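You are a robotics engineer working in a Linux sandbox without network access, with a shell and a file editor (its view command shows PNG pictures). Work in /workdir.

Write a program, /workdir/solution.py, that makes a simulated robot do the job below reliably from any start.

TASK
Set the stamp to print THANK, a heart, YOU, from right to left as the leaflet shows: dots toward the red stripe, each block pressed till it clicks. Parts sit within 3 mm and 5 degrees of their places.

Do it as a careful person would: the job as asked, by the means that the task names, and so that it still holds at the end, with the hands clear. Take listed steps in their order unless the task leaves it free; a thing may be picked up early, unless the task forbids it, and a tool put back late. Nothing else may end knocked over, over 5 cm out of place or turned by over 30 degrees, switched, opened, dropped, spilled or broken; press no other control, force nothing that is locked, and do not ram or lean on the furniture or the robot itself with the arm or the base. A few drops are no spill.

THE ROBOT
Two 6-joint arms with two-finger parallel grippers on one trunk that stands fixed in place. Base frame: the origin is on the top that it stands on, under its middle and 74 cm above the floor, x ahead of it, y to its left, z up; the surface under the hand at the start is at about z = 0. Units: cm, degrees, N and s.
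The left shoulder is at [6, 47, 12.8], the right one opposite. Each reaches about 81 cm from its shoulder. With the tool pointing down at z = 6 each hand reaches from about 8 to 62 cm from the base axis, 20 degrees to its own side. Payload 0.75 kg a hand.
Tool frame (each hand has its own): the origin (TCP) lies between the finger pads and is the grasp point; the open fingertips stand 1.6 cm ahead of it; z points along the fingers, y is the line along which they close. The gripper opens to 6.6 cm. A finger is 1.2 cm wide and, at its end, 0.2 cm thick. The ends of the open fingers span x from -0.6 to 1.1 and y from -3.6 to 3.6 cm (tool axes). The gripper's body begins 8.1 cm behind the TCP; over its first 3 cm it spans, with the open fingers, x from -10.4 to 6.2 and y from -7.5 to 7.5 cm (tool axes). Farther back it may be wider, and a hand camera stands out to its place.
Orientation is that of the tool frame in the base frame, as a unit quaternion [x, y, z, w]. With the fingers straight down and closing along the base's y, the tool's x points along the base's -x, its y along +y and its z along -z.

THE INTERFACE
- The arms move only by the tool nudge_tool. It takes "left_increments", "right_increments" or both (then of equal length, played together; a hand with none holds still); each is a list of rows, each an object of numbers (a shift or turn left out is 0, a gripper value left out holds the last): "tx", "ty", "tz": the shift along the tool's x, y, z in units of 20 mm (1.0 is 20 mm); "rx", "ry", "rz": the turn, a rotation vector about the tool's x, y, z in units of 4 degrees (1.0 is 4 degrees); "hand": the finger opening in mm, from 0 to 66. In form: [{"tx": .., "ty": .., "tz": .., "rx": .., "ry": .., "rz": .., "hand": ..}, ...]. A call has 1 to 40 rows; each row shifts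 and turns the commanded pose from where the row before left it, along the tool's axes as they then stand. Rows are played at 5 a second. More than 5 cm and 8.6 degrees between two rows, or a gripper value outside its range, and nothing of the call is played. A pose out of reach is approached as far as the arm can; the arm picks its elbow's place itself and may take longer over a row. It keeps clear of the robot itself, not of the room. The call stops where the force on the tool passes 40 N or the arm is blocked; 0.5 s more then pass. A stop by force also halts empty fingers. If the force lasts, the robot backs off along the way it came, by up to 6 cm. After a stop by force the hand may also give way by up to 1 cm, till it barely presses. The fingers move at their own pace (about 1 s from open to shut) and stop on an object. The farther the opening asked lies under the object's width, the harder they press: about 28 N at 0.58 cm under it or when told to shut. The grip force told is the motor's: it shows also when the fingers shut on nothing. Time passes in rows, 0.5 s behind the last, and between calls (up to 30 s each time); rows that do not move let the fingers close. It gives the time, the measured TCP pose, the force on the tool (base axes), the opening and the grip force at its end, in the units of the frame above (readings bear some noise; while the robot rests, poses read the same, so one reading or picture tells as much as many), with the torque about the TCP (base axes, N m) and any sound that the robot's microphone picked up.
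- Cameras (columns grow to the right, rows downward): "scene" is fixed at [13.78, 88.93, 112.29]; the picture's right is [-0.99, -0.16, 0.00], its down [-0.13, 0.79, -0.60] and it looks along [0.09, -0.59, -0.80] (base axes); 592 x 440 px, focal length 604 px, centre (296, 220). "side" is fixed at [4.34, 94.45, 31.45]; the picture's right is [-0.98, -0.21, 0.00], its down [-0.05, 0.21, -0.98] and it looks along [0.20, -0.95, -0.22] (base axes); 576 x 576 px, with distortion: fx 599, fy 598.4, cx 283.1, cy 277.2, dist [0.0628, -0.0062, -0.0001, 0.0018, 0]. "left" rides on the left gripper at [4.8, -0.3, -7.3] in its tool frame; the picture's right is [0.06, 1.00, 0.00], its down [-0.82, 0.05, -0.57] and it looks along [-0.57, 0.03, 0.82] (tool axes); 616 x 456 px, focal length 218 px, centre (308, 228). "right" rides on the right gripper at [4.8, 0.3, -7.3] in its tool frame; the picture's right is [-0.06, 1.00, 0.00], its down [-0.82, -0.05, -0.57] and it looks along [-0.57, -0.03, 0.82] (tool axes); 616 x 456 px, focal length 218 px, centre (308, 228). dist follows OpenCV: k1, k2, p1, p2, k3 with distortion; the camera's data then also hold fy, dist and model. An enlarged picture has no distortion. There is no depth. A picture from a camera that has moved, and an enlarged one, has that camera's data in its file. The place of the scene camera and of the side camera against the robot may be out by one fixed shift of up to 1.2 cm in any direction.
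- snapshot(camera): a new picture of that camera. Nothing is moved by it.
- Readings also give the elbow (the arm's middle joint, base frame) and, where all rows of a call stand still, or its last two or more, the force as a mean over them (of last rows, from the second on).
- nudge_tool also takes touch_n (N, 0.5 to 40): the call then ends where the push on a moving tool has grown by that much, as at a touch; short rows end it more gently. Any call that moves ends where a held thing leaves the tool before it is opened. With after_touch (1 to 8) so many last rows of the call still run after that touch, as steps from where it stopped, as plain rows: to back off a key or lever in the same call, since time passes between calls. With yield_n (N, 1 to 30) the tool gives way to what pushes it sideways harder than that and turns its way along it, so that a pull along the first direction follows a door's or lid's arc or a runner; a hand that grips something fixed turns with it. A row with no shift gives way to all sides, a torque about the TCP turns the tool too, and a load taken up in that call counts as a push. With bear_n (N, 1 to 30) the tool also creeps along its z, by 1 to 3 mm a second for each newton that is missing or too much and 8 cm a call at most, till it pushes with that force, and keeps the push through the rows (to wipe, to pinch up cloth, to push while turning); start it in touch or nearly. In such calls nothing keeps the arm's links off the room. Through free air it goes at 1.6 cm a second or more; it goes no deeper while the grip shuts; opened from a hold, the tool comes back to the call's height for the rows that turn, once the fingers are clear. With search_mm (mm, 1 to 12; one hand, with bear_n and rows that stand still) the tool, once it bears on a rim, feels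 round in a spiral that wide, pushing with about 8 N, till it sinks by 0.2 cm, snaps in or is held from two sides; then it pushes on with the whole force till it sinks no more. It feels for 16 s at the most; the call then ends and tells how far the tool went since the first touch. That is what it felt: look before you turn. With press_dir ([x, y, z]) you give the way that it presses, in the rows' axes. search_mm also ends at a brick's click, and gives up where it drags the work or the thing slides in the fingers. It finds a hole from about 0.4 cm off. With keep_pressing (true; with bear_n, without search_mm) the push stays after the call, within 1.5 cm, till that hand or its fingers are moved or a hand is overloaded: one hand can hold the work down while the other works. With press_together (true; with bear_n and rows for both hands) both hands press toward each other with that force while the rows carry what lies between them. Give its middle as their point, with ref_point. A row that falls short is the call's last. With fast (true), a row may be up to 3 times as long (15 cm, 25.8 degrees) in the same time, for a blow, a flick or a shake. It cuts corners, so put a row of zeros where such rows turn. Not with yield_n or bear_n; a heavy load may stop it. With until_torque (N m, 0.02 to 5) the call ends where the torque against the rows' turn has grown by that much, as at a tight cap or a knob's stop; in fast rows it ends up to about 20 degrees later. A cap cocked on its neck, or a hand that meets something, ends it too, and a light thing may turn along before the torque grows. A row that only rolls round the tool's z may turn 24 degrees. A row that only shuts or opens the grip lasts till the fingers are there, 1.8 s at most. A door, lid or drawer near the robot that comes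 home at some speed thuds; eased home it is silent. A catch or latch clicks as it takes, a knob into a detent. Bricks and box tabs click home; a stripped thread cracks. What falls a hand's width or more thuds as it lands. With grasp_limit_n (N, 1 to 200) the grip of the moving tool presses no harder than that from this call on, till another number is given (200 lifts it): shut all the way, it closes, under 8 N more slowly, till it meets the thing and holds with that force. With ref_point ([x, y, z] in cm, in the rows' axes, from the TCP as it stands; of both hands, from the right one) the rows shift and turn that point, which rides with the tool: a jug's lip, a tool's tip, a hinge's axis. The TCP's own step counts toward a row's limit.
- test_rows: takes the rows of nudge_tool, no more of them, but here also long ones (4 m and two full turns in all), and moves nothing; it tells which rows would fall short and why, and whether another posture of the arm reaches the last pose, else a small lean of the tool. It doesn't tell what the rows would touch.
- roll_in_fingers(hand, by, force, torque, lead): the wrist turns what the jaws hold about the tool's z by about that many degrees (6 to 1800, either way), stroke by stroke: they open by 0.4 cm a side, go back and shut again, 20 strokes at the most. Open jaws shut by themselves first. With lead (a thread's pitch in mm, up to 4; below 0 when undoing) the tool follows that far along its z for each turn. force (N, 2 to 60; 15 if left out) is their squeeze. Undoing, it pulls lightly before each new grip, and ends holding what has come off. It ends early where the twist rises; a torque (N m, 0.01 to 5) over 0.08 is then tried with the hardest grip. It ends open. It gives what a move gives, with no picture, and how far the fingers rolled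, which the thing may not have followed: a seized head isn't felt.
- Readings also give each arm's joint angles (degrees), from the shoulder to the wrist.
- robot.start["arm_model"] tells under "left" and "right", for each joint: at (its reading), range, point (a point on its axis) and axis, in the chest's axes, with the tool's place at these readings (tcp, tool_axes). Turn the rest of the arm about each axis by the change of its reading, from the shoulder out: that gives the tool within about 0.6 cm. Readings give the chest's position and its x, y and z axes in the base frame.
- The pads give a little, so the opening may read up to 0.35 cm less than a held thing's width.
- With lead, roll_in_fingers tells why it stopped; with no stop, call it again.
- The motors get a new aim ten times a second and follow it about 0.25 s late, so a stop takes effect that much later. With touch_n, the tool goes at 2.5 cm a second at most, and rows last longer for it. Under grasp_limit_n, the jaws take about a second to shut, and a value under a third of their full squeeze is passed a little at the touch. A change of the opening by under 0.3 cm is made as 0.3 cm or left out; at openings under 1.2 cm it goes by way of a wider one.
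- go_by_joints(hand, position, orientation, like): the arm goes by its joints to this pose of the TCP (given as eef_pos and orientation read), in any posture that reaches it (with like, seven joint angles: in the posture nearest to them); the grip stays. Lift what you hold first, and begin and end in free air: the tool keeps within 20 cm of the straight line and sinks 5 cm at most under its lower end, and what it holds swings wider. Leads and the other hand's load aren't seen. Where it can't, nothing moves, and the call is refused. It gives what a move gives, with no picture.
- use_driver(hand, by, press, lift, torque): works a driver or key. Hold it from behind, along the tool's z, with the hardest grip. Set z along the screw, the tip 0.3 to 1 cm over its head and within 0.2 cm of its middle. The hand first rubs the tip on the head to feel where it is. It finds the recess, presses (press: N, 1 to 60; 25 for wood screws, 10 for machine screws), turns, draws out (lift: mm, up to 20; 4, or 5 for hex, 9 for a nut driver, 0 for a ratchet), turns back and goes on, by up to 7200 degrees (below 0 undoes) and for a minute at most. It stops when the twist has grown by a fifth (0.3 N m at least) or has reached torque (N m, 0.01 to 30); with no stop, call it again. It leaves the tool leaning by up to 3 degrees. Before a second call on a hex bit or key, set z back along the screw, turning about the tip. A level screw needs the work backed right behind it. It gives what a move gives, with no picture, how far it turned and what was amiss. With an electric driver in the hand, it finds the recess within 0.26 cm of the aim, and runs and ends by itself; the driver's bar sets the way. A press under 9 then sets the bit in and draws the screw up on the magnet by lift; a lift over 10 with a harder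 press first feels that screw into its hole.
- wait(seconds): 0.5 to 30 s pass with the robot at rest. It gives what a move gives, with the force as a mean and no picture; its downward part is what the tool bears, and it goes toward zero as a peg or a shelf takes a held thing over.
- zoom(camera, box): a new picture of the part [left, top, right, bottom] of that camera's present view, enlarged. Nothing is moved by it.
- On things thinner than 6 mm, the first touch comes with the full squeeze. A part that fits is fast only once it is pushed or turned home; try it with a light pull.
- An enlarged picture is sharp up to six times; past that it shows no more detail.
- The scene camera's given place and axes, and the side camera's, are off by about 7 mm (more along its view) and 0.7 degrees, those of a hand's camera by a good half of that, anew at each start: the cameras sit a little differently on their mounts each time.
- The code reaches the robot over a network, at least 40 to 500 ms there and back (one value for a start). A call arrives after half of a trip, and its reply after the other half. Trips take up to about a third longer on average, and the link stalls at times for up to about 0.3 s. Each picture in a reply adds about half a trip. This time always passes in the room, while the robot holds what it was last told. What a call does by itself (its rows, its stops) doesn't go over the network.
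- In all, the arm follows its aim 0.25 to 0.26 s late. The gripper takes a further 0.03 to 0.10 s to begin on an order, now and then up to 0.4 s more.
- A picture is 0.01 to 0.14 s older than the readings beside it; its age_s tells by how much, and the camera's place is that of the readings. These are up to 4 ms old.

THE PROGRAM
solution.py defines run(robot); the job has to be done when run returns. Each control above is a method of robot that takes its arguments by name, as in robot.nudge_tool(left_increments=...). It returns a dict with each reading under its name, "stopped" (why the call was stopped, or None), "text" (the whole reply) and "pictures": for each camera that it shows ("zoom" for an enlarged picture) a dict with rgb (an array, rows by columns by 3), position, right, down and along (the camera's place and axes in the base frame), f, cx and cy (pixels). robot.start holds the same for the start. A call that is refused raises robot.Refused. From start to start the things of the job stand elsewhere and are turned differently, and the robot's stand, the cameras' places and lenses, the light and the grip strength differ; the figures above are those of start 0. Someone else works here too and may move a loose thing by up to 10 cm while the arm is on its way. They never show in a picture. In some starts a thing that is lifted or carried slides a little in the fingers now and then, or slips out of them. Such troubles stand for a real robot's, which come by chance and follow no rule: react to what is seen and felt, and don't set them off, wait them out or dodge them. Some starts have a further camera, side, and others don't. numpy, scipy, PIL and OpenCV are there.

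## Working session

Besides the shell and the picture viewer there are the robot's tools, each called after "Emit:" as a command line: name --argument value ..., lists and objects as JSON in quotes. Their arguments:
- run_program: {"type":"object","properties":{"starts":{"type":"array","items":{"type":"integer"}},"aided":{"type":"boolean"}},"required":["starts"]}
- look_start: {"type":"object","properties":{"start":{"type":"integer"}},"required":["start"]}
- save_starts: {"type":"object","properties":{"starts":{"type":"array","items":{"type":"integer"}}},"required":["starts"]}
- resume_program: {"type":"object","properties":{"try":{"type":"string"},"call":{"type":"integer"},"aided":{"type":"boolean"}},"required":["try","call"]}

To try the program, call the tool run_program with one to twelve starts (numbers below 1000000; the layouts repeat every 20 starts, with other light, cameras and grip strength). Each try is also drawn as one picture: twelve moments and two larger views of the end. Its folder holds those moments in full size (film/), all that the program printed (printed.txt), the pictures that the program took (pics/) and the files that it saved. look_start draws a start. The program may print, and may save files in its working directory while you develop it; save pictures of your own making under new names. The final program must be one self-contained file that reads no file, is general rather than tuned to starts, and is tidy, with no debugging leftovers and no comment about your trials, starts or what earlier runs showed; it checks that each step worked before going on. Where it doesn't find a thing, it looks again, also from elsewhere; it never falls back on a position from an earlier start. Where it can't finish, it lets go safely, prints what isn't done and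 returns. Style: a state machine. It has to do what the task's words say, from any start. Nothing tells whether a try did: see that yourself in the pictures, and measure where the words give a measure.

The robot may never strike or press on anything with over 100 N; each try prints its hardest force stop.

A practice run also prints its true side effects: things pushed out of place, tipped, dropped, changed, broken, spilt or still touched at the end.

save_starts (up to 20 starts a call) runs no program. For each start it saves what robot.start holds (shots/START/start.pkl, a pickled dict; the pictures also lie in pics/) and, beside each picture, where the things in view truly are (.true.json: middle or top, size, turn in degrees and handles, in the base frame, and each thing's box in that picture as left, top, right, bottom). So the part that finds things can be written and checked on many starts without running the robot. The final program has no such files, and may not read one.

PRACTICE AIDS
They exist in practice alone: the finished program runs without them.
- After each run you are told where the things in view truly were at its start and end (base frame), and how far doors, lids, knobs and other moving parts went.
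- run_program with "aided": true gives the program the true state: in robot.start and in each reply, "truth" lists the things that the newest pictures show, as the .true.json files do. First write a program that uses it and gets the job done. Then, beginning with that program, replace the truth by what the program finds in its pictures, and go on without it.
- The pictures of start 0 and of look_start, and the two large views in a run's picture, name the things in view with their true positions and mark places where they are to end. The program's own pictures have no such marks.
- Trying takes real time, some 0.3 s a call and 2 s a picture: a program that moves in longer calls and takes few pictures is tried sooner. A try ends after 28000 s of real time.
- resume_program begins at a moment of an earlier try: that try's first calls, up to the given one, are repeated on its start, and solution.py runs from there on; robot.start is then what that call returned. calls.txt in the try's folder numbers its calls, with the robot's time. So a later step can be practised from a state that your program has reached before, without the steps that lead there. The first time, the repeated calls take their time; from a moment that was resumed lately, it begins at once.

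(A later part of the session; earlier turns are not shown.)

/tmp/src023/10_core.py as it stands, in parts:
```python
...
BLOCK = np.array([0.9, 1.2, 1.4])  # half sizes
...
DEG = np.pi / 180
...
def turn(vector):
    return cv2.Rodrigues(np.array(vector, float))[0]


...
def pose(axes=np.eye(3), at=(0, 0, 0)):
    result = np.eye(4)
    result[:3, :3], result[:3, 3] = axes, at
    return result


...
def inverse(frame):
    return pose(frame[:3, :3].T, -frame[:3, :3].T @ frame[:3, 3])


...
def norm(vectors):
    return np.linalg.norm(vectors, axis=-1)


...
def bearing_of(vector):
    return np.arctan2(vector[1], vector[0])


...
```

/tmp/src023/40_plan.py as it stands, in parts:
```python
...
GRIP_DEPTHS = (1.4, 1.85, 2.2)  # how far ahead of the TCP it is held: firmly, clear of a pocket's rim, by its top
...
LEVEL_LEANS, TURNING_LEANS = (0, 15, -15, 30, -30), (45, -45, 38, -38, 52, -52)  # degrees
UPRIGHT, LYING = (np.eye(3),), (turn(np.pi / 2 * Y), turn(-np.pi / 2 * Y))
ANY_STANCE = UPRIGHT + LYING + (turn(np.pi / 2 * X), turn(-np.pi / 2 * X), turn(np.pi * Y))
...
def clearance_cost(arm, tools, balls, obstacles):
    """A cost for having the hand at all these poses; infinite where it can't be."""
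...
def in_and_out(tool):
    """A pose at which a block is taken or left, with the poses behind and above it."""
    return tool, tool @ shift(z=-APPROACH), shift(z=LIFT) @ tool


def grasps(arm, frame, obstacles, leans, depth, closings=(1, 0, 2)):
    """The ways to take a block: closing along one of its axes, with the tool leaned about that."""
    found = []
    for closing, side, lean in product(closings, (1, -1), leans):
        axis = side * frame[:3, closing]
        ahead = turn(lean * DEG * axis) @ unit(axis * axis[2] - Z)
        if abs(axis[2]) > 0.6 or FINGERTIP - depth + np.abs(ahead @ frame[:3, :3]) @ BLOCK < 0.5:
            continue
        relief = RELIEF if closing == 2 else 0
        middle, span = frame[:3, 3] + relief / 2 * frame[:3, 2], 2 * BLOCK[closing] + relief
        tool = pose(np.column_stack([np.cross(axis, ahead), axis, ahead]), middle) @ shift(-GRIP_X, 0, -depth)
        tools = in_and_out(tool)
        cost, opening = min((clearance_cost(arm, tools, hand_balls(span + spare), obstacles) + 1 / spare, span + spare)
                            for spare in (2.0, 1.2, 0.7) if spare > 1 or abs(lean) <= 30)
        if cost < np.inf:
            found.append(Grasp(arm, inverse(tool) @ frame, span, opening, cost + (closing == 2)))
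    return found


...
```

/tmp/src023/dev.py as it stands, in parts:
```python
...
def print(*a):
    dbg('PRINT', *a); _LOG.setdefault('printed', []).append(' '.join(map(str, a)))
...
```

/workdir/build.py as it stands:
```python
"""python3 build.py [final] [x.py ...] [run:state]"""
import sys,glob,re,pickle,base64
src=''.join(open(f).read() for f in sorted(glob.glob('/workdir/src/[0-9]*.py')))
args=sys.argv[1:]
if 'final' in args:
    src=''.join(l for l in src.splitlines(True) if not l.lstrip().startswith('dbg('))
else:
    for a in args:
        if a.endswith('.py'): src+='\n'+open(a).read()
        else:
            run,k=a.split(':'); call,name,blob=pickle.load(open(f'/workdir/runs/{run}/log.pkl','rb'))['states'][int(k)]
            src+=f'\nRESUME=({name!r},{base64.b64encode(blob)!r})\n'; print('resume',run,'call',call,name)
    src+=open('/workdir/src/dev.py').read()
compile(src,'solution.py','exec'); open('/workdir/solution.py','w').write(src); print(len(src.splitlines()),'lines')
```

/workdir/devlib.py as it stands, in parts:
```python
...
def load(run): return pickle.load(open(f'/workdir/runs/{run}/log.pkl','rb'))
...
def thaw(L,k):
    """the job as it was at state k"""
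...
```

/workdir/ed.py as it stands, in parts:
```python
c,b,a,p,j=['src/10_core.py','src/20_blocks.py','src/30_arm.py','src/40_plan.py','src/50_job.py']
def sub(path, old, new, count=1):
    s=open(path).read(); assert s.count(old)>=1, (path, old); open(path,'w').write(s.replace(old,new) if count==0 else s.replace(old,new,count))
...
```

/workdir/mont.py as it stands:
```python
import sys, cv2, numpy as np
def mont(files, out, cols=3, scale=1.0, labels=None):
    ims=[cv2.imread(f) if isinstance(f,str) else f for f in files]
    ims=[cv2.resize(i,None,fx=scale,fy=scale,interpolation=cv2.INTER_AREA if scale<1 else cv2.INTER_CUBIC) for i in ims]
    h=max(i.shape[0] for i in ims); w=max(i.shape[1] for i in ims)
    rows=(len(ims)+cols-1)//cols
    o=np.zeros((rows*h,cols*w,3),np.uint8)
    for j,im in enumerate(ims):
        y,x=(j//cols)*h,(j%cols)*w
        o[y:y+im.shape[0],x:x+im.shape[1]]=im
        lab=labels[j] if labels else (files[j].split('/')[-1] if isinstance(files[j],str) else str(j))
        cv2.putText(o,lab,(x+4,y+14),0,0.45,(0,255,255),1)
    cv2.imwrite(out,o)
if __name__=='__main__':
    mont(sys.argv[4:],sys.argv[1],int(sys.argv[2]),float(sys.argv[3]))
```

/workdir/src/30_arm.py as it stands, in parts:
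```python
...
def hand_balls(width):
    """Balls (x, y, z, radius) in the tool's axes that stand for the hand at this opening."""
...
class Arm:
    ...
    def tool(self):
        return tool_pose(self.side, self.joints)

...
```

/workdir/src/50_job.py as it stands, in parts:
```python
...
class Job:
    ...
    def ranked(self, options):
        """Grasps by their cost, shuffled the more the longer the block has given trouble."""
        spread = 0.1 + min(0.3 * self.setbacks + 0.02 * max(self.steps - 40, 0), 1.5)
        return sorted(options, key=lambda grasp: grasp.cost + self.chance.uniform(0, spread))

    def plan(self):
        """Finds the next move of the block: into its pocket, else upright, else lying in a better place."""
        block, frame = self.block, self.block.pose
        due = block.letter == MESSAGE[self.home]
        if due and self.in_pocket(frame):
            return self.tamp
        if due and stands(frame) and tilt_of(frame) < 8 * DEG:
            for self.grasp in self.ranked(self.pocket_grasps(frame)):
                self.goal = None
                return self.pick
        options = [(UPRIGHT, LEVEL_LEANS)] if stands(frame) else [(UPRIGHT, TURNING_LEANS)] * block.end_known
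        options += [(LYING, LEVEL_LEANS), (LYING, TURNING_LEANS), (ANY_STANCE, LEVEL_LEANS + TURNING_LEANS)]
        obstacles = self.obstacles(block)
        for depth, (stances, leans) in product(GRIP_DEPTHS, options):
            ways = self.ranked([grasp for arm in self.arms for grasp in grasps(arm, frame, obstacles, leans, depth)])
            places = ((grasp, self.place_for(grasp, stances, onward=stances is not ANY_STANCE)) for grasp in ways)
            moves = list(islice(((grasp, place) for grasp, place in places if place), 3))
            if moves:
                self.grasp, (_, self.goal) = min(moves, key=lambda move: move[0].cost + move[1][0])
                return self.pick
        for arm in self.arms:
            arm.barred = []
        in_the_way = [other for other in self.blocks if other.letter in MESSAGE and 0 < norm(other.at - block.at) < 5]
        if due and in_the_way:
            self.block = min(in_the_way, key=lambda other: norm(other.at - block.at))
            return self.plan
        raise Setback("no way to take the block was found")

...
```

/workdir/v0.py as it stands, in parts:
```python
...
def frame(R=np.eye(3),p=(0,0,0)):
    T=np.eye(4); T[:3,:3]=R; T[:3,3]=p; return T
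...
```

```bash
cd /workdir && ls x*.py t4*.py && cat x5.py | head -80; cat runs/025_start101/dev.txt | cut -c1-220 | head -80
```

```text
t4.py
t40.py
t41.py
t42.py
t43.py
t44.py
t45.py
t46.py
x1.py
x2.py
x3.py
x4.py
x5.py
x6.py
xlib.py

import re as _re
def run(robot):
    job = Job(robot); arm = job.arms[0]; job.park(arm); S = SHOULDERS['left'] * (1, 1, 0)
    for width in (0, 4.0):
        arm.grip(width)
        for az in (-129, -90, -45):
            out = heading(az * DEG); side = heading((az + 90) * DEG)
            mid = pointing_down(S + 26 * out + 9 * Z, az * DEG + np.pi)
            arm.follow(sweep('left', arm.tool, mid, 2.5))
            for lean in (0, 15, 30, 45, 60):
                line = []
                for yaw in (0, 45, 90, 135, 180, -90):
                    R = pointing_down(0, az * DEG + np.pi + yaw * DEG * (0.9 if yaw == 180 else 1), lean * DEG * side)
                    radii = np.arange(20, 9.9, -0.5)
                    tools = [shift(*(S + r * out + 1.0 * Z)) @ R @ shift(-0.35, 0, -FINGERTIP) for r in radii]
                    lead = straight(arm.reading, tools[0], 30, 25 * DEG)[:-1]
                    rows, last = [], arm.aim
                    for t in lead + tools:
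                        step = inverse(last) @ t; last = t
                        rows.append(dict(zip(("tx", "ty", "tz", "rx", "ry", "rz"), np.r_[step[:3, 3] / 2, turn_of(step) / (4 * DEG)].tolist())))
                    text = robot.test_rows(left_increments=rows)['text']
                    m = _re.search(r'fall short: rows? ([\d, ]+)', text)
                    bad = [int(x) - 1 - len(lead) for x in _re.findall(r'\d+', m[1])] if m else []
                    bad = [b for b in bad if b >= 0]
                    line.append(f"{radii[min(bad)] + .5 if bad else 10:5.1f}")
                dbg('width', width, 'az', az, 'lean', lean, ' '.join(line), R[:3, 2] @ out)
    dbg(text)
[7 11s]   < test_rows None ["left hand would fall short: row 14, 15, 16, 17, 18, 19, 20, 21 (row 14: the arm would meet the robot's body; short by 0.5 cm and 0.0 degrees; no clear posture reaches the last pose from here)
[8 11s]   < test_rows None ["left hand would fall short: row 14, 15, 16, 17, 18, 19, 20, 21, 22 (row 14: the arm would meet the robot's body; short by 0.6 cm and 0.0 degrees; no clear posture reaches the last pose from h
[9 11s]   < test_rows None ["left hand would fall short: row 12, 14, 15, 16, 17, 18, 19, 20, 21, 22, 23, 24 (row 12: the arm would meet the robot's body; short by 0.4 cm and 0.0 degrees; no clear posture reaches the last
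[10 11s]   < test_rows None ["left hand would fall short: row 13, 14, 15, 16, 17, 18, 19, 20, 21, 22, 23, 24, 25, 26 (row 13: the arm would meet the robot's body; short by 0.8 cm and 0.0 degrees; no clear posture reaches
[11 11s]   < test_rows None ["left hand would fall short: row 18, 19, 20, 21, 22, 23, 24, 25, 26, 27 (row 18: the arm would meet the robot's body; short by 0.7 cm and 0.0 degrees; no clear posture reaches the last pose f
[12 11s]   < test_rows None ["left hand would fall short: row 11, 12, 13, 14, 15, 16, 17, 18, 19, 20, 21, 22, 23, 24 (row 11: the arm would meet the robot's body; short by 0.7 cm and 0.0 degrees; no clear posture reaches
[12 11s] width 0 az -129 lean 0  14.0  14.5  16.5  17.0  15.0  17.0 0.0
[13 11s]   < test_rows None ["left hand would fall short: row 18, 19, 20, 21 (row 18: the arm would meet the robot's body; short by 0.5 cm and 0.0 degrees; no clear posture reaches the last pose from here)"]
[14 11s]   < test_rows None ["left hand would fall short: row 17, 18, 19, 20, 21, 22 (row 17: the arm would meet the robot's body; short by 0.4 cm and 0.0 degrees; no clear posture reaches the last pose from here)"]
[15 11s]   < test_rows None ["left hand would fall short: row 21, 22, 23, 24 (row 21: the arm would meet the robot's body; short by 0.5 cm and 0.0 degrees; no clear posture reaches the last pose from here)"]
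[16 11s]   < test_rows None ["left hand would fall short: row 21, 22, 23, 24, 25, 26 (row 21: the arm would meet the robot's body; short by 0.7 cm and 0.0 degrees; no clear posture reaches the last pose from here)"]
[17 11s]   < test_rows None ["left hand would fall short: row 23, 24, 25, 26, 27 (row 23: the arm would meet the robot's body; short by 0.6 cm and 0.0 degrees; no clear posture reaches the last pose from here)"]
[18 11s]   < test_rows None ["left hand would fall short: row 21, 22, 23, 24 (row 21: the arm would meet the robot's body; short by 0.5 cm and 0.0 degrees; no clear posture reaches the last pose from here)"]
[18 11s] width 0 az -129 lean 15  12.0  13.0  12.0  13.0  12.5  12.0 -0.26
[19 11s]   < test_rows None ["left hand would fall short: row 21, 22 (row 21: the arm would meet the robot's body; short by 0.4 cm and 0.0 degrees; no clear posture reaches the last pose from here)"]
[20 11s]   < test_rows None ["left hand would fall short: row 21, 22, 23 (row 21: the arm would meet the robot's body; short by 0.4 cm and 0.0 degrees; no clear posture reaches the last pose from here)"]
[21 11s]   < test_rows None ["left hand would fall short: row 23, 24 (row 23: the arm would meet the robot's body; short by 0.5 cm and 0.0 degrees; no clear posture reaches the last pose from here)"]
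[22 11s]   < test_rows None ["left hand would fall short: row 24, 25, 26 (row 24: the arm would meet the robot's body; short by 0.7 cm and 0.0 degrees; no clear posture reaches the last pose from here)"]
[23 11s]   < test_rows None ["left hand would fall short: row 25, 26, 27 (row 25: the arm would meet the robot's body; short by 0.4 cm and 0.0 degrees; no clear posture reaches the last pose from here)"]
[24 11s]   < test_rows None ["left hand would fall short: row 23, 24 (row 23: the arm would meet the robot's body; short by 0.5 cm and 0.0 degrees; no clear posture reaches the last pose from here)"]
[24 11s] width 0 az -129 lean 30  11.0  11.5  11.0  11.5  11.5  11.0 -0.5
[26 11s]   < test_rows None ["left hand would fall short: row 23 (row 23: the arm would meet the robot's body; short by 0.5 cm and 0.0 degrees; no clear posture reaches the last pose from here)"]
[28 11s]   < test_rows None ["left hand would fall short: row 26 (row 26: the arm would meet the robot's body; short by 0.8 cm and 0.0 degrees; no clear posture reaches the last pose from here)"]
[29 11s]   < test_rows None ["left hand would fall short: row 26, 27 (row 26: the arm would meet the robot's body; short by 0.4 cm and 0.0 degrees; no clear posture reaches the last pose from here)"]
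[30 11s] width 0 az -129 lean 45  10.0  10.5  10.0  10.5  11.0  10.0 -0.71
[36 11s] width 0 az -129 lean 60  10.0  10.0  10.0  10.0  10.0  10.0 -0.87
[38 17s]   < test_rows None ["left hand would fall short: row 16, 17, 18, 19, 20, 21 (row 16: the arm would meet the robot's body; short by 0.8 cm and 0.0 degrees; no clear posture reaches the last pose from here)"]
[39 17s]   < test_rows None ["left hand would fall short: row 15, 16, 17, 18, 19, 20, 21, 22 (row 15: the arm would meet the robot's body; short by 0.4 cm and 0.0 degrees; no clear posture reaches the last pose from here
[40 17s]   < test_rows None ["left hand would fall short: row 17, 18, 19, 20, 21, 22, 23, 24 (row 17: the arm would meet the robot's body; short by 0.4 cm and 0.0 degrees; no clear posture reaches the last pose from here
[41 17s]   < test_rows None ["left hand would fall short: row 19, 20, 21, 22, 23, 24, 25, 26 (row 19: the arm would meet the robot's body; short by 0.7 cm and 0.0 degrees; no clear posture reaches the last pose from here
[42 17s]   < test_rows None ["left hand would fall short: row 19, 20, 21, 22, 23, 24, 25, 26, 27 (row 19: the arm would meet the robot's body; short by 0.8 cm and 0.0 degrees; no clear posture reaches the last pose from 
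[43 17s]   < test_rows None ["left hand would fall short: row 18, 19, 20, 21, 22, 23, 24 (row 18: the arm would meet the robot's body; short by 0.7 cm and 0.0 degrees; no clear posture reaches the last pose from here)"]
[43 17s] width 0 az -90 lean 0  13.0  14.0  14.0  14.0  14.5  13.5 0.0
[44 17s]   < test_rows None ["left hand would fall short: row 19, 20, 21 (row 19: the arm would meet the robot's body; short by 0.4 cm and 0.0 degrees; no clear posture reaches the last pose from here)"]
[45 17s]   < test_rows None ["left hand would fall short: row 19, 20, 21, 22 (row 19: the arm would meet the robot's body; short by 0.7 cm and 0.0 degrees; no clear posture reaches the last pose from here)"]
[46 17s]   < test_rows None ["left hand would fall short: row 22, 23, 24 (row 22: the arm would meet the robot's body; short by 0.6 cm and 0.0 degrees; no clear posture reaches the last pose from here)"]
[47 17s]   < test_rows None ["left hand would fall short: row 22, 23, 24, 25, 26 (row 22: the arm would meet the robot's body; short by 0.3 cm and 0.0 degrees; no clear posture reaches the last pose from here)"]
[48 17s]   < test_rows None ["left hand would fall short: row 23, 24, 25, 26, 27 (row 23: the arm would meet the robot's body; short by 0.4 cm and 0.0 degrees; no clear posture reaches the last pose from here)"]
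[49 17s]   < test_rows None ["left hand would fall short: row 22, 23, 24 (row 22: the arm would meet the robot's body; short by 0.6 cm and 0.0 degrees; no clear posture reaches the last pose from here)"]
[49 17s] width 0 az -90 lean 15  11.5  12.0  11.5  12.5  12.5  11.5 -0.26
[51 17s]   < test_rows None ["left hand would fall short: row 23 (row 23: the arm would meet the robot's body; short by 0.6 cm and 0.0 degrees; no clear posture reaches the last pose from here)"]
[52 17s]   < test_rows None ["left hand would fall short: row 24 (row 24: the arm would meet the robot's body; short by 0.4 cm and 0.0 degrees; no clear posture reaches the last pose from here; it does with the tool turn
[53 17s]   < test_rows None ["left hand would fall short: row 26 (row 26: the arm would meet the robot's body; short by 0.8 cm and 0.0 degrees; no clear posture reaches the last pose from here)"]
[54 17s]   < test_rows None ["left hand would fall short: row 26, 27 (row 26: the arm would meet the robot's body; short by 0.3 cm and 0.0 degrees; no clear posture reaches the last pose from here)"]
[55 17s]   < test_rows None ["left hand would fall short: row 24 (row 24: the arm would meet the robot's body; short by 0.4 cm and 0.0 degrees; no clear posture reaches the last pose from here; it does with the tool turn
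[55 17s] width 0 az -90 lean 30  10.0  10.5  10.5  10.5  11.0  10.5 -0.5
[60 17s]   < test_rows None ["left hand would fall short: row 27 (row 27: the arm would meet the robot's body; short by 0.3 cm and 0.0 degrees; no clear posture reaches the last pose from here; it does with the tool turn
[61 17s] width 0 az -90 lean 45  10.0  10.0  10.0  10.0  10.5  10.0 -0.71
[67 17s] width 0 az -90 lean 60  10.0  10.0  10.0  10.0  10.0  10.0 -0.87
[69 24s]   < test_rows None ["left hand would fall short: row 14, 15, 16, 17, 18, 19, 20, 21 (row 14: the arm would meet the robot's body; short by 0.4 cm and 0.0 degrees; no clear posture reaches the last pose from here
[70 24s]   < test_rows None ["left hand would fall short: row 13, 14, 15, 16, 17, 18, 19, 20, 21, 22 (row 13: the arm would meet the robot's body; short by 0.4 cm and 0.0 degrees; no clear posture reaches the last pose f
[71 24s]   < test_rows None ["left hand would fall short: row 17, 18, 19, 20, 21, 22, 23, 24 (row 17: the arm would meet the robot's body; short by 0.4 cm and 0.0 degrees; no clear posture reaches the last pose from here
[72 24s]   < test_rows None ["left hand would fall short: row 17, 18, 19, 20, 21, 22, 23, 24, 25, 26 (row 17: the arm would meet the robot's body; short by 0.7 cm and 0.0 degrees; no clear posture reaches the last pose f
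[73 24s]   < test_rows None ["left hand would fall short: row 18, 19, 20, 21, 22, 23, 24, 25, 26, 27 (row 18: the arm would meet the robot's body; short by 0.4 cm and 0.0 degrees; no clear posture reaches the last pose f
[74 24s]   < test_rows None ["left hand would fall short: row 17, 18, 19, 20, 21, 22, 23, 24 (row 17: the arm would meet the robot's body; short by 0.5 cm and 0.0 degrees; no clear posture reaches the last pose from here
[74 24s] width 0 az -45 lean 0  14.0  15.0  14.0  15.0  15.0  14.0 0.0
[75 24s]   < test_rows None ["left hand would fall short: row 18, 19, 20, 21 (row 18: the arm would meet the robot's body; short by 0.5 cm and 0.0 degrees; no clear posture reaches the last pose from here)"]
[76 24s]   < test_rows None ["left hand would fall short: row 17, 18, 19, 20, 21, 22 (row 17: the arm would meet the robot's body; short by 0.4 cm and 0.0 degrees; no clear posture reaches the last pose from here)"]
[77 24s]   < test_rows None ["left hand would fall short: row 21, 22, 23, 24 (row 21: the arm would meet the robot's body; short by 0.7 cm and 0.0 degrees; no clear posture reaches the last pose from here)"]
[78 24s]   < test_rows None ["left hand would fall short: row 20, 21, 22, 23, 24, 25, 26 (row 20: the arm would meet the robot's body; short by 0.4 cm and 0.0 degrees; no clear posture reaches the last pose from here)"]
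[79 24s]   < test_rows None ["left hand would fall short: row 23, 24, 25, 26, 27 (row 23: the arm would meet the robot's body; short by 0.6 cm and 0.0 degrees; no clear posture reaches the last pose from here)"]
[80 24s]   < test_rows None ["left hand would fall short: row 21, 22, 23, 24 (row 21: the arm would meet the robot's body; short by 0.7 cm and 0.0 degrees; no clear posture reaches the last pose from here)"]
[80 24s] width 0 az -45 lean 15  12.0  13.0  12.0  13.5  12.5  12.0 -0.26
[81 24s]   < test_rows None ["left hand would fall short: row 21, 22 (row 21: the arm would meet the robot's body; short by 0.5 cm and 0.0 degrees; no clear posture reaches the last pose from here)"]
[82 24s]   < test_rows None ["left hand would fall short: row 21, 22, 23 (row 21: the arm would meet the robot's body; short by 0.4 cm and 0.0 degrees; no clear posture reaches the last pose from here)"]
[83 24s]   < test_rows None ["left hand would fall short: row 23, 24 (row 23: the arm would meet the robot's body; short by 0.5 cm and 0.0 degrees; no clear posture reaches the last pose from here)"]
[84 24s]   < test_rows None ["left hand would fall short: row 24, 25, 26 (row 24: the arm would meet the robot's body; short by 0.6 cm and 0.0 degrees; no clear posture reaches the last pose from here)"]
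[85 24s]   < test_rows None ["left hand would fall short: row 25, 26, 27 (row 25: the arm would meet the robot's body; short by 0.3 cm and 0.0 degrees; no clear posture reaches the last pose from here)"]
[86 24s]   < test_rows None ["left hand would fall short: row 23, 24 (row 23: the arm would meet the robot's body; short by 0.6 cm and 0.0 degrees; no clear posture reaches the last pose from here)"]
[86 24s] width 0 az -45 lean 30  11.0  11.5  11.0  11.5  11.5  11.0 -0.5
[88 24s]   < test_rows None ["left hand would fall short: row 23 (row 23: the arm would meet the robot's body; short by 0.7 cm and 0.0 degrees; no clear posture reaches the last pose from here)"]
[89 24s]   < test_rows None ["left hand would fall short: row 24 (row 24: the arm would meet the robot's body; short by 0.4 cm and 0.0 degrees; no clear posture reaches the last pose from here; it does with the tool turn
[90 24s]   < test_rows None ["left hand would fall short: row 25, 26 (row 25: the arm would meet the robot's body; short by 0.4 cm and 0.0 degrees; no clear posture reaches the last pose from here)"]
[91 24s]   < test_rows None ["left hand would fall short: row 26, 27 (row 26: the arm would meet the robot's body; short by 0.4 cm and 0.0 degrees; no clear posture reaches the last pose from here)"]
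[92 24s]   < test_rows None ["left hand would fall short: row 24 (row 24: the arm would meet the robot's body; short by 0.4 cm and 0.0 degrees; no clear posture reaches the last pose from here; it does with the tool turn
[92 24s] width 0 az -45 lean 45  10.0  10.5  10.5  11.0  11.0  10.5 -0.71
[98 24s] width 0 az -45 lean 60  10.0  10.0  10.0  10.0  10.0  10.0 -0.87
[101 33s]   < test_rows None ["left hand would fall short: row 14, 15, 16, 17, 18, 19, 20, 21 (row 14: the arm would meet the robot's body; short by 0.6 cm and 0.0 degrees; no clear posture reaches the last pose from her
[102 33s]   < test_rows None ["left hand would fall short: row 11, 12, 13, 14, 15, 16, 17, 18, 19, 20, 21, 22 (row 11: the arm would meet the robot's body; short by 0.7 cm and 0.0 degrees; no clear posture reaches the la
[103 33s]   < test_rows None ["left hand would fall short: row 12, 13, 14, 15, 16, 17, 18, 19, 20, 21, 22, 23, 24 (row 12: the arm would meet the robot's body; short by 0.4 cm and 0.0 degrees; no clear posture reaches th
```

```bash
cd /workdir && sed -n 1,66p runs/028_start101/dev.txt | cut -c1-200; sed -n 370,412p runs/028_start101/dev.txt | cut -c1-200
```

```text
[2 0s] == 0 prepare
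[14 478s] == 1 seek_holder
[15 478s] == 2 calibrate
[62 550s] calibrated [array([-1.09,  0.8 , -0.32,  1.57, -2.  ,  1.58]), array([-0.77,  0.15,  0.  , -0.01,  1.27, -1.69])] [18.22  2.89  3.  ] [ -0.    -0.   -90.57] [np.float32(1.35), np.float32(1.5
[62 550s] == 3 survey
[100 612s] new block 0.89 [25.51 -9.71  1.74]
[100 612s] new block 0.87 [ 14.88 -19.9    2.28]
[100 612s] new block 0.81 [ 22.56 -30.34   1.69]
[100 612s] new block 0.75 [ 24.54 -21.47   1.68]
[100 612s] new block 0.75 [22.82 20.07  2.26]
[100 612s] new block 0.74 [  6.7  -11.21   0.92]
[100 612s] new block 0.8 [15.43 25.52  2.23]
[100 612s] new block 0.78 [23.   30.62  2.26]
[100 612s] new block 0.75 [22.99 25.45  2.23]
[100 612s] new block 0.7 [18.39 10.01  4.42]
[100 612s] new block 0.8 [ 8.29 20.18  0.93]
[100 612s] new block 0.56 [  8.74 -23.62   1.29]
[100 612s] new block 0.67 [-1.04 37.83  0.97]
[100 612s] new block 0.57 [ 9.34 34.77  0.93]
[100 612s] new block 0.5 [18.11 -5.34  3.97]
[100 612s] new block 0.42 [18.09 -1.19  4.  ]
[100 612s] == 5 examine
[103 647s]    view 31 heart [22.91 20.15  2.14] [-0.  0.  1.] tilt 0 heart
[103 647s] == 7 examine
[106 649s]    view 32 E [23.01 25.3   2.01] [0. 0. 1.] tilt 0 E
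[106 649s] == 9 examine
[109 652s]    view 33 A [23.06 30.57  2.15] [-0.  0.  1.] tilt 0 A
[109 652s] == 11 examine
[112 654s]    view 34 L [15.47 25.41  2.24] [0. 0. 1.] tilt 0 L
[112 654s] == 13 examine
[115 660s]    view 35 nothing at [ 9.34 34.77  0.93]
[118 669s]    view 36 nothing at [ 9.34 34.77  0.93]
[118 669s] == 15 examine
[121 673s]    view 37 None [-1.29 37.82  0.9 ] [ 0.94  0.33 -0.  ] tilt 0 None
[124 676s]    view 38 None [-1.16 37.82  0.99] [ 0.94  0.33 -0.  ] tilt 0 None
[124 676s] == 17 examine
[127 680s]    view 39 None [ 8.24 20.04  0.98] [ 0.96  0.28 -0.  ] tilt 0 None
[130 684s]    view 40 None [ 8.25 20.05  0.97] [ 0.96  0.27 -0.  ] tilt 0 None
[133 687s]    view 41 None [ 8.3  20.04  0.94] [ 0.96  0.27 -0.  ] tilt 0 None
[136 691s]    view 42 None [ 8.24 20.02  0.89] [0.96 0.28 0.  ] tilt 0 None
[139 694s]    view 43 None [ 8.23 19.97  0.88] [ 0.97  0.26 -0.  ] tilt 0 None
[142 698s]    view 44 None [ 7.79 19.94  0.74] [ 0.96  0.27 -0.  ] tilt 0 None
[142 698s] == 19 examine
[145 704s]    view 45 nothing at [18.39 10.01  4.42]
[148 708s]    view 46 nothing at [18.39 10.01  4.42]
[148 708s] == 21 examine
[153 721s]    view 47 nothing at [18.09 -1.19  4.  ]
[156 729s]    view 48 nothing at [18.09 -1.19  4.  ]
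[156 729s] == 23 examine
[159 737s]    view 49 nothing at [18.11 -5.34  3.97]
[162 745s]    view 50 nothing at [18.11 -5.34  3.97]
[162 745s] == 25 examine
[165 749s]    view 51 None [25.43 -9.72  1.72] [-0.83 -0.56 -0.  ] tilt 0 None
[168 753s]    view 52 H [25.43 -9.76  1.69] [-0.83 -0.56 -0.  ] tilt 0 H
[168 753s] == 27 examine
[171 757s]    view 53 V [ 14.95 -19.55   2.24] [ 0. -0.  1.] tilt 0 V
[171 757s] == 29 examine
[174 762s]    view 54 None [  9.19 -23.13   1.47] [-0.74  0.61 -0.3 ] tilt 22 None
[177 769s]    view 55 Y [  9.31 -23.2    1.59] [-0.73  0.6  -0.32] tilt 23 Y
[177 769s] == 31 examine
[180 778s]    view 56 U [  6.83 -11.22   1.01] [ 1.    0.04 -0.  ] tilt 0 U
[180 778s] == 33 examine
[183 783s]    view 57 O [ 24.49 -21.39   1.69] [ 1.  -0.1 -0. ] tilt 0 O
[183 783s] == 35 examine
[186 792s]    view 58 None [ 22.53 -30.25   1.67] [ 0.24 -0.97  0.  ] tilt 0 None
[189 800s]    view 59 T [ 22.56 -30.27   1.72] [ 0.26 -0.97 -0.  ] tilt 0 T
[506 1193s] SETBACK plan no way to take the block was found
[506 1193s] == 103 recover
[507 1199s] == 105 examine
[510 1203s]    view 129 None [-1.19 37.84  0.94] [ 0.94  0.33 -0.  ] tilt 0 None
[513 1207s]    view 130 None [-1.48 37.75  0.67] [ 0.95  0.33 -0.  ] tilt 0 None
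[516 1211s]    view 131 None [-1.11 37.85  1.  ] [ 0.94  0.33 -0.  ] tilt 0 None
[516 1211s] == 108 pick
[516 1211s] pick None left lean 30 2.4 4.4 2.39 goal [33.13 34.18  1.7 ]
[517 1211s]   < test_rows None ["left hand would fall short: row 7, 8, 9, 10, 11, 12, 13, 14 (row 7: the arm would meet the robot's body; short by 0.7 cm and 2.0 degrees; no clear posture reaches the 
[517 1211s]    no way
[517 1211s] == 110 pick
[517 1211s] pick None left lean 15 2.4 3.6 2.81 goal [33.09 30.19  1.7 ]
[518 1211s]   < test_rows None ["left hand would fall short: row 7, 8, 9, 10, 11, 12, 13 (row 7: the arm would meet the robot's body; short by 1.7 cm and 3.0 degrees; no clear posture reaches the last
[518 1211s]    no way
[518 1211s] == 112 pick
[518 1211s] pick None left lean 52 2.4 4.4 2.9 goal [31.11 32.2   1.7 ]
[519 1211s]   < test_rows None ["left hand would fall short: row 16, 17, 18 (row 16: the arm would meet the robot's body; short by 0.5 cm and 3.0 degrees; no clear posture reaches the last pose from h
[519 1211s]    no way
[519 1211s] SETBACK plan no way to take the block was found
[519 1211s] == 114 recover
[520 1217s] == 116 examine
[523 1219s]    view 132 None [-1.21 37.84  0.96] [ 0.94  0.33 -0.  ] tilt 0 None
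[526 1222s]    view 133 None [-1.49 37.7   0.6 ] [ 0.94  0.33 -0.  ] tilt 0 None
[529 1227s]    view 134 None [-0.88 37.81  1.19] [ 0.95  0.32 -0.  ] tilt 0 None
[532 1230s]    view 135 None [-1.11 37.82  1.03] [ 0.94  0.33 -0.  ] tilt 0 None
[532 1230s] == 118 search
[532 1230s] == 119 survey
[570 1292s] new block 0.59 [18.3  11.34  3.9 ]
[570 1292s] new block 0.58 [18.31  8.12  3.93]
[570 1292s] new block 0.56 [ 9.26 34.97  0.74]
[570 1292s] == 121 examine
[575 1332s]    view 148 nothing at [18.31  8.12  3.93]
[578 1336s]    view 149 nothing at [18.31  8.12  3.93]
[578 1336s] == 123 examine
[581 1339s]    view 150 nothing at [18.3  11.34  3.9 ]
[584 1342s]    view 151 nothing at [18.3  11.34  3.9 ]
[584 1342s] == 125 examine
[587 1350s]    view 152 nothing at [ 9.26 34.97  0.74]
[590 1358s]    view 153 nothing at [ 9.26 34.97  0.74]
[590 1358s] == 127 examine
[593 1362s]    view 154 None [-1.19 37.84  0.95] [ 0.94  0.33 -0.  ] tilt 0 None
[596 1365s]    view 155 None [-1.15 37.83  1.  ] [ 0.94  0.33 -0.  ] tilt 0 None
[599 1368s]    view 156 None [-1.43 37.74  0.65] [0.94 0.33 0.  ] tilt 0 None
```

```bash
cd /workdir && grep "width " runs/025_start101/dev.txt | cut -c1-120; grep -n "def squared" -A14 src/*.py | head -40; grep -n "def find_held" -A32 src/20_blocks.py; grep -n "def like" -A12 src/20_blocks.py
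```

```text
[12 11s] width 0 az -129 lean 0  14.0  14.5  16.5  17.0  15.0  17.0 0.0
[18 11s] width 0 az -129 lean 15  12.0  13.0  12.0  13.0  12.5  12.0 -0.26
[24 11s] width 0 az -129 lean 30  11.0  11.5  11.0  11.5  11.5  11.0 -0.5
[30 11s] width 0 az -129 lean 45  10.0  10.5  10.0  10.5  11.0  10.0 -0.71
[36 11s] width 0 az -129 lean 60  10.0  10.0  10.0  10.0  10.0  10.0 -0.87
[43 17s] width 0 az -90 lean 0  13.0  14.0  14.0  14.0  14.5  13.5 0.0
[49 17s] width 0 az -90 lean 15  11.5  12.0  11.5  12.5  12.5  11.5 -0.26
[55 17s] width 0 az -90 lean 30  10.0  10.5  10.5  10.5  11.0  10.5 -0.5
[61 17s] width 0 az -90 lean 45  10.0  10.0  10.0  10.0  10.5  10.0 -0.71
[67 17s] width 0 az -90 lean 60  10.0  10.0  10.0  10.0  10.0  10.0 -0.87
[74 24s] width 0 az -45 lean 0  14.0  15.0  14.0  15.0  15.0  14.0 0.0
[80 24s] width 0 az -45 lean 15  12.0  13.0  12.0  13.5  12.5  12.0 -0.26
[86 24s] width 0 az -45 lean 30  11.0  11.5  11.0  11.5  11.5  11.0 -0.5
[92 24s] width 0 az -45 lean 45  10.0  10.5  10.5  11.0  11.0  10.5 -0.71
[98 24s] width 0 az -45 lean 60  10.0  10.0  10.0  10.0  10.0  10.0 -0.87
[106 33s] width 4.0 az -129 lean 0  14.0  16.0  16.5  17.5  15.0  17.0 0.0
[112 33s] width 4.0 az -129 lean 15  12.0  14.0  14.0  14.5  13.0  14.0 -0.26
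[118 33s] width 4.0 az -129 lean 30  11.0  12.5  13.0  12.5  11.5  13.0 -0.5
[124 33s] width 4.0 az -129 lean 45  10.0  12.0  12.5  12.0  11.0  12.5 -0.71
[130 33s] width 4.0 az -129 lean 60  10.0  11.5  12.0  11.5  10.0  12.0 -0.87
[137 39s] width 4.0 az -90 lean 0  13.0  15.0  15.5  16.0  15.0  15.5 0.0
[143 39s] width 4.0 az -90 lean 15  11.5  13.0  13.5  14.0  13.0  13.5 -0.26
[149 39s] width 4.0 az -90 lean 30  10.5  11.5  12.0  12.5  11.5  12.5 -0.5
[155 39s] width 4.0 az -90 lean 45  10.0  10.5  11.5  11.5  11.0  11.5 -0.71
[161 39s] width 4.0 az -90 lean 60  10.0  10.5  11.0  11.0  10.5  11.5 -0.87
[168 46s] width 4.0 az -45 lean 0  13.5  16.0  16.0  16.5  15.0  16.0 0.0
[174 46s] width 4.0 az -45 lean 15  11.5  14.5  14.0  14.5  12.5  14.0 -0.26
[180 46s] width 4.0 az -45 lean 30  11.0  13.0  13.0  12.5  11.5  13.0 -0.5
[186 46s] width 4.0 az -45 lean 45  10.0  12.0  12.5  12.0  11.0  12.5 -0.71
[192 46s] width 4.0 az -45 lean 60  10.0  11.5  12.0  11.5  10.5  12.0 -0.87
src/20_blocks.py:131:def squared(frame, axis):
src/20_blocks.py-132-    """The pose turned so that the nearest of its axes lies along this one."""
src/20_blocks.py-133-    nearest = frame[:3, np.abs(axis @ frame[:3, :3]).argmax()]
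src/20_blocks.py-134-    lean = np.cross(nearest * np.sign(nearest @ axis), axis)
src/20_blocks.py-135-    return pose(turn(unit(lean) * np.arcsin(norm(lean))) @ frame[:3, :3], frame[:3, 3])
src/20_blocks.py-136-
src/20_blocks.py-137-
src/20_blocks.py-138-def rested(view, fit, boxes):
src/20_blocks.py-139-    """A fitted pose laid flat, if it is nearly so and the picture agrees."""
src/20_blocks.py-140-    if tilt_of(fit.pose) > 11 * DEG:
src/20_blocks.py-141-        return fit.pose
src/20_blocks.py-142-    flat = fit_block(view, squared(fit.pose, Z), boxes, trust=(0.3 * DEG, 6 * DEG, 0.3))
src/20_blocks.py-143-    return squared(flat.pose, Z) if flat.share > fit.share - 0.2 or tilt_of(fit.pose) < 5 * DEG else fit.pose
src/20_blocks.py-144-
src/20_blocks.py-145-
194:def find_held(view, tool, held, boxes):
195-    """The pose, in the tool's axes, of a block that may have slid or turned between the fingers, or None."""
196-    def best(starts):
197-        fits = (fit_block(view, start, boxes, slack=0.1) for start in starts)
198-        return max(((fit.share + min(fit.count, 200) / 500 - 1.5 * overflow(view, fit.pose)
199-                     - 0.3 * gap(fit.pose, tool @ held)[1], fit) for fit in fits), key=lambda pair: pair[0])
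200-
201-    def far_starts():
202-        patch = Patch(view, carry(tool, held[:3, 3]), 8, scale=20)
203-        middles = carry(tool, held[:3, 3] + list(product(np.arange(-1.2, 1.21, 0.06), [0], np.arange(-1.5, 1.21, 0.1))))
204-        for angle in np.arange(-60, 61, 6) * DEG:
205-            axes = tool[:3, :3] @ turn(angle * Y) @ held[:3, :3]
206-            middle = middles[patch.scores(patch.fine, np.tile(axes, (len(middles), 1, 1)), middles).argmax()]
207-            yield from (pose(axes, middle + nearer * unit(view.eye - middle)) for nearer in (0, 0.15, 0.3))
208-
209-    view.free[:] = 1  # the fingers hide nothing that lies between them
210-    held = shift(y=-held[1, 3]) @ squared(held, Y)
211-    slides = product((0, -0.08, 0.08), (0, -0.13, 0.13, 0.26, 0.4, 0.55))
212-    merit, fit = best(tool @ shift(x, 0, z) @ held for x, z in slides)
213-    if merit < 1.05:
214-        far_merit, far_fit = best(far_starts())
215-        fit = far_fit if far_merit > merit + 0.05 else fit
216-    found = inverse(tool) @ fit.pose
217-    dbg('      held fit', fit.share, fit.count, merit)
218-    return found if fit.share > 0.62 and fit.count > 80 and abs(found[1, 3]) < 0.3 else None
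219-
220-
221-def overlaps(frame, boxes):
222-    """Whether a block in this pose would reach well into one of the boxes."""
223-    core = carry(frame, np.vstack([CORNERS, FACES]) * (BLOCK - 0.5))
224-    return any(box_distance(core, *box).min() < 0 for box in boxes)
225-
226-
227:def like(frame, model):
228-    """The same block pose, with its axes named as nearly as possible like the model's."""
229-    flips = [np.diag([*signs, 1.0]) for signs in ((1, 1, 1), (1, -1, -1), (-1, 1, -1), (-1, -1, 1))]
230-    return min((frame @ flip for flip in flips), key=lambda option: gap(option, model)[1])
231-
232-
233-def find_board(views, holder, step=0.25):
234-    """The blue board round the holder as a box (pose, half sizes), from all the views together."""
235-    flat = step * (np.indices((560, 360)).T - (280, 180))
236-    points = carry(holder, np.dstack([flat, np.full(flat.shape[:2], BOARD_TOP - HOLDER_TOP)]))
237-    votes = np.zeros(flat.shape[:2])
238-    for view in views:
239-        pixels = view.project(points)
```

```bash
cd /workdir && cat ed.py && wc -l runs/028_start101/calls.txt && sed -n 758,766p runs/028_start101/calls.txt && cp -r src /tmp/src028 && python3 - <<'E'
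from ed import *
sub(p,'''def grasps(arm, frame, obstacles, leans, depth, closings=(1, 0, 2)):
    """The ways to take a block: closing along one of its axes, with the tool leaned about that."""
    found = []
    for closing, side, lean in product(closings, (1, -1), leans):
        axis = side * frame[:3, closing]
''','''def grasps(arm, frame, obstacles, leans, depth, closings=(1, 0, 2), skews=(0,)):
    """The ways to take a block: closing along one of its axes, or askew to it, with the tool leaned about that."""
    found = []
    for closing, side, lean, skew in product(closings, (1, -1), leans, skews):
        axis = side * turn(skew * DEG * Z) @ frame[:3, closing]
''')
sub(p,'''        tools = in_and_out(tool)
        cost, opening = min((clearance_cost(arm, tools, hand_balls(span + spare), obstacles) + 1 / spare, span + spare)
                            for spare in (2.0, 1.2, 0.7) if spare > 1 or abs(lean) <= 30)
''','''        tools, wide = in_and_out(tool), 2 * np.abs(axis @ frame[:3, :3]) @ BLOCK + relief
        cost, opening = min((clearance_cost(arm, tools, hand_balls(wide + spare), obstacles) + 1 / spare, wide + spare)
                            for spare in (2.0, 1.2, 0.7) if spare > 1 or abs(lean) <= 30)
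''')
sub(p,'''UPRIGHT, LYING = ''','''SKEWS = (15, -15, 30, -30)  # degrees by which the closing fingers turn a block that can't be met squarely
UPRIGHT, LYING = ''')
sub(j,'''        obstacles = self.obstacles(block)
        for depth, (stances, leans) in product(GRIP_DEPTHS, options):
            ways = self.ranked([grasp for arm in self.arms for grasp in grasps(arm, frame, obstacles, leans, depth)])
''','''        square = product(GRIP_DEPTHS, options, [(0,)])
        obstacles = self.obstacles(block)
        for depth, (stances, leans), skews in [*square, *product(GRIP_DEPTHS, options[-1:], [SKEWS])]:
            ways = self.ranked([grasp for arm in self.arms
                                for grasp in grasps(arm, frame, obstacles, leans, depth, skews=skews)])
''')
E
cat > t47.py <<'E'
from devlib import *
import time
L=load('028_start101'); job=thaw(L,96); job.holder_lost=False
print(L['states'][96][:2], L['states'][97][:2])
job.block=min(job.blocks,key=lambda b:norm(b.at-(-1.2,37.8,1)))
for i in range(14):
    t=time.time()
    try: job.plan()
    except Setback as e: print(e); break
    arm,held,span,opening,cost=job.grasp; tool=job.block.pose@inverse(held)
    print(i,arm.side,'lean %.0f'%(np.arccos(-tool[2,2])/DEG),'skew %.0f'%(np.arccos(np.abs(held[1,:3]).max())/DEG),'closing az %.0f'%(bearing_of(tool[:3,1])/DEG),span,round(opening,1),round(cost,2),held[:3,3],job.goal[:3,3],round(time.time()-t,1))
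    arm.barred.append(tool)
E
python3 t47.py
```

```text
c,b,a,p,j=['src/10_core.py','src/20_blocks.py','src/30_arm.py','src/40_plan.py','src/50_job.py']
def sub(path, old, new, count=1):
    s=open(path).read(); assert s.count(old)>=1, (path, old); open(path,'w').write(s.replace(old,new) if count==0 else s.replace(old,new,count))
def between(path, start, end, new):
    s=open(path).read(); i=s.index(start); k=s.index(end,i+len(start)) if end else len(s); open(path,'w').write(s[:i]+new+s[k:])
1247 runs/028_start101/calls.txt
758 1187.2 s nudge_tool
759 1188.1 s nudge_tool
760 1189.1 s nudge_tool
761 1191.4 s nudge_tool
762 1192.6 s nudge_tool
763 1194.0 s test_rows
764 1195.2 s test_rows
765 1196.6 s test_rows
766 1198.8 s nudge_tool
(503, 'plan') (503, 'pick')
0 left lean 30 skew nan closing az -71 2.4 4.4 2.3 [ 0.2  -0.    1.85] [33.11 32.19  1.7 ] 1.2
1 left lean 15 skew nan closing az -71 2.4 4.4 2.49 [0.2  0.   1.85] [33.13 34.18  1.7 ] 1.1
2 left lean 45 skew nan closing az -71 2.4 4.4 2.58 [0.2  0.   1.85] [33.13 34.18  1.7 ] 1.3
3 left lean 38 skew 30 closing az -41 2.4 5.5 2.1 [0.2 0.  1.4] [33.15 36.18  1.7 ] 2.5
4 left lean 15 skew 30 closing az -41 2.4 5.5 2.52 [0.2 0.  1.4] [33.11 32.19  1.7 ] 2.4
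5 left lean 45 skew 15 closing az -56 2.4 4.2 2.73 [0.2 0.  1.4] [33.09 30.19  2.2 ] 2.4
6 left lean 30 skew 15 closing az -56 2.4 5.0 1.82 [0.2  0.   1.85] [33.13 34.18  1.7 ] 3.4
7 left lean 52 skew 30 closing az -41 2.4 5.5 1.59 [0.2  0.   1.85] [33.15 36.18  2.2 ] 3.4
8 left lean 15 skew 15 closing az -56 2.4 5.0 2.38 [0.2  0.   1.85] [33.11 32.19  1.7 ] 3.3
9 left lean 30 skew 30 closing az -11 3.0 5.8 3.08 [ 0.16 -0.09  2.17] [33.13 34.18  1.7 ] 4.0
10 left lean 15 skew 30 closing az -11 3.0 5.8 3.3 [ 0.15 -0.09  2.19] [31.11 32.2   1.7 ] 3.9
11 left lean 15 skew 15 closing az -86 2.4 3.7 3.36 [0.2 0.  2.2] [31.11 32.2   1.7 ] 3.6
12 left lean 15 skew 15 closing az 94 2.4 3.7 3.37 [0.2 0.  2.2] [35.15 36.16  1.7 ] 3.6
no way to take the block was found/workdir/t47.py:11: RuntimeWarning: invalid value encountered in arccos
  print(i,arm.side,'lean %.0f'%(np.arccos(-tool[2,2])/DEG),'skew %.0f'%(np.arccos(np.abs(held[1,:3]).max())/DEG),'closing az %.0f'%(bearing_of(tool[:3,1])/DEG),span,round(opening,1),round(cost,2),held[:3,3],job.goal[:3,3],round(time.time()-t,1))
```

```bash
cd /workdir && python3 build.py 028_start101:96
```

```text
resume 028_start101 call 503 plan
2065 lines
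```

Emit:
resume_program --try "028_start101" --call 762

```text
start 101: the program ran to its end; ended at 1488 s after 230 calls; force stops 0; side effects: type k is still touched; picture: runs/029_start101/film.png
truly, at the start (base frame, cm): letter a block middle [22.5, 30.7, 2.3], turned -90.0 degrees; heart type block middle [22.5, 20.3, 2.3], turned -90.0 degrees; letter k block middle [5.1, 31.3, 0.9], turned -156.0 degrees; letter n block middle [8.0, 20.1, 0.9], turned -158.0 degrees; letter h block middle [25.3, -9.6, 1.7], turned 43.0 degrees; letter o block middle [24.7, -21.2, 1.7], turned -179.0 degrees; letter t block middle [22.8, -30.2, 1.7], turned 115.0 degrees; letter u block middle [6.9, -11.3, 0.9], turned -175.0 degrees; letter y block middle [9.4, -23.2, 1.5], turned -180.0 degrees; blue project board middle [26.5, 3.0, 0.4], turned -90.0 degrees; letter e block middle [22.5, 25.5, 2.3], turned -90.0 degrees; letter v block middle [15.0, -19.5, 2.3], turned -90.0 degrees; brown type holder middle [18.0, 3.0, 1.9], turned -90.0 degrees; letter l block middle [15.0, 25.5, 2.3], turned -90.0 degrees; stamp leaflet middle [55.8, -1.0, 13.3], turned -93.0 degrees
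truly, at the end (base frame, cm): letter a block middle [18.1, -1.3, 3.5], turned -90.0 degrees; heart type block middle [22.5, 20.3, 2.3], turned -90.0 degrees; letter k block middle [-0.9, 38.6, 0.9], turned -115.0 degrees; letter n block middle [18.1, 0.9, 3.5], turned -90.0 degrees; letter h block middle [18.1, -3.5, 3.5], turned -90.0 degrees; letter o block middle [24.7, -21.2, 1.7], turned -179.0 degrees; letter t block middle [18.1, -5.7, 3.5], turned -90.0 degrees; letter u block middle [6.9, -11.3, 0.9], turned -175.0 degrees; letter y block middle [9.3, -23.2, 1.5], turned -180.0 degrees; letter l block middle [15.0, 25.5, 2.3], turned -90.0 degrees; letter e block middle [22.5, 25.5, 2.3], turned -90.0 degrees; letter v block middle [15.0, -19.5, 2.3], turned -90.0 degrees; brown type holder middle [18.1, 3.1, 1.9], turned -90.0 degrees; blue project board middle [26.5, 3.0, 0.4], turned -90.0 degrees
real 381 cpu 131 views 77 Not done: there is no free spot for the block; not set: K, heart, Y, O, U (no way to take the block was found)
```

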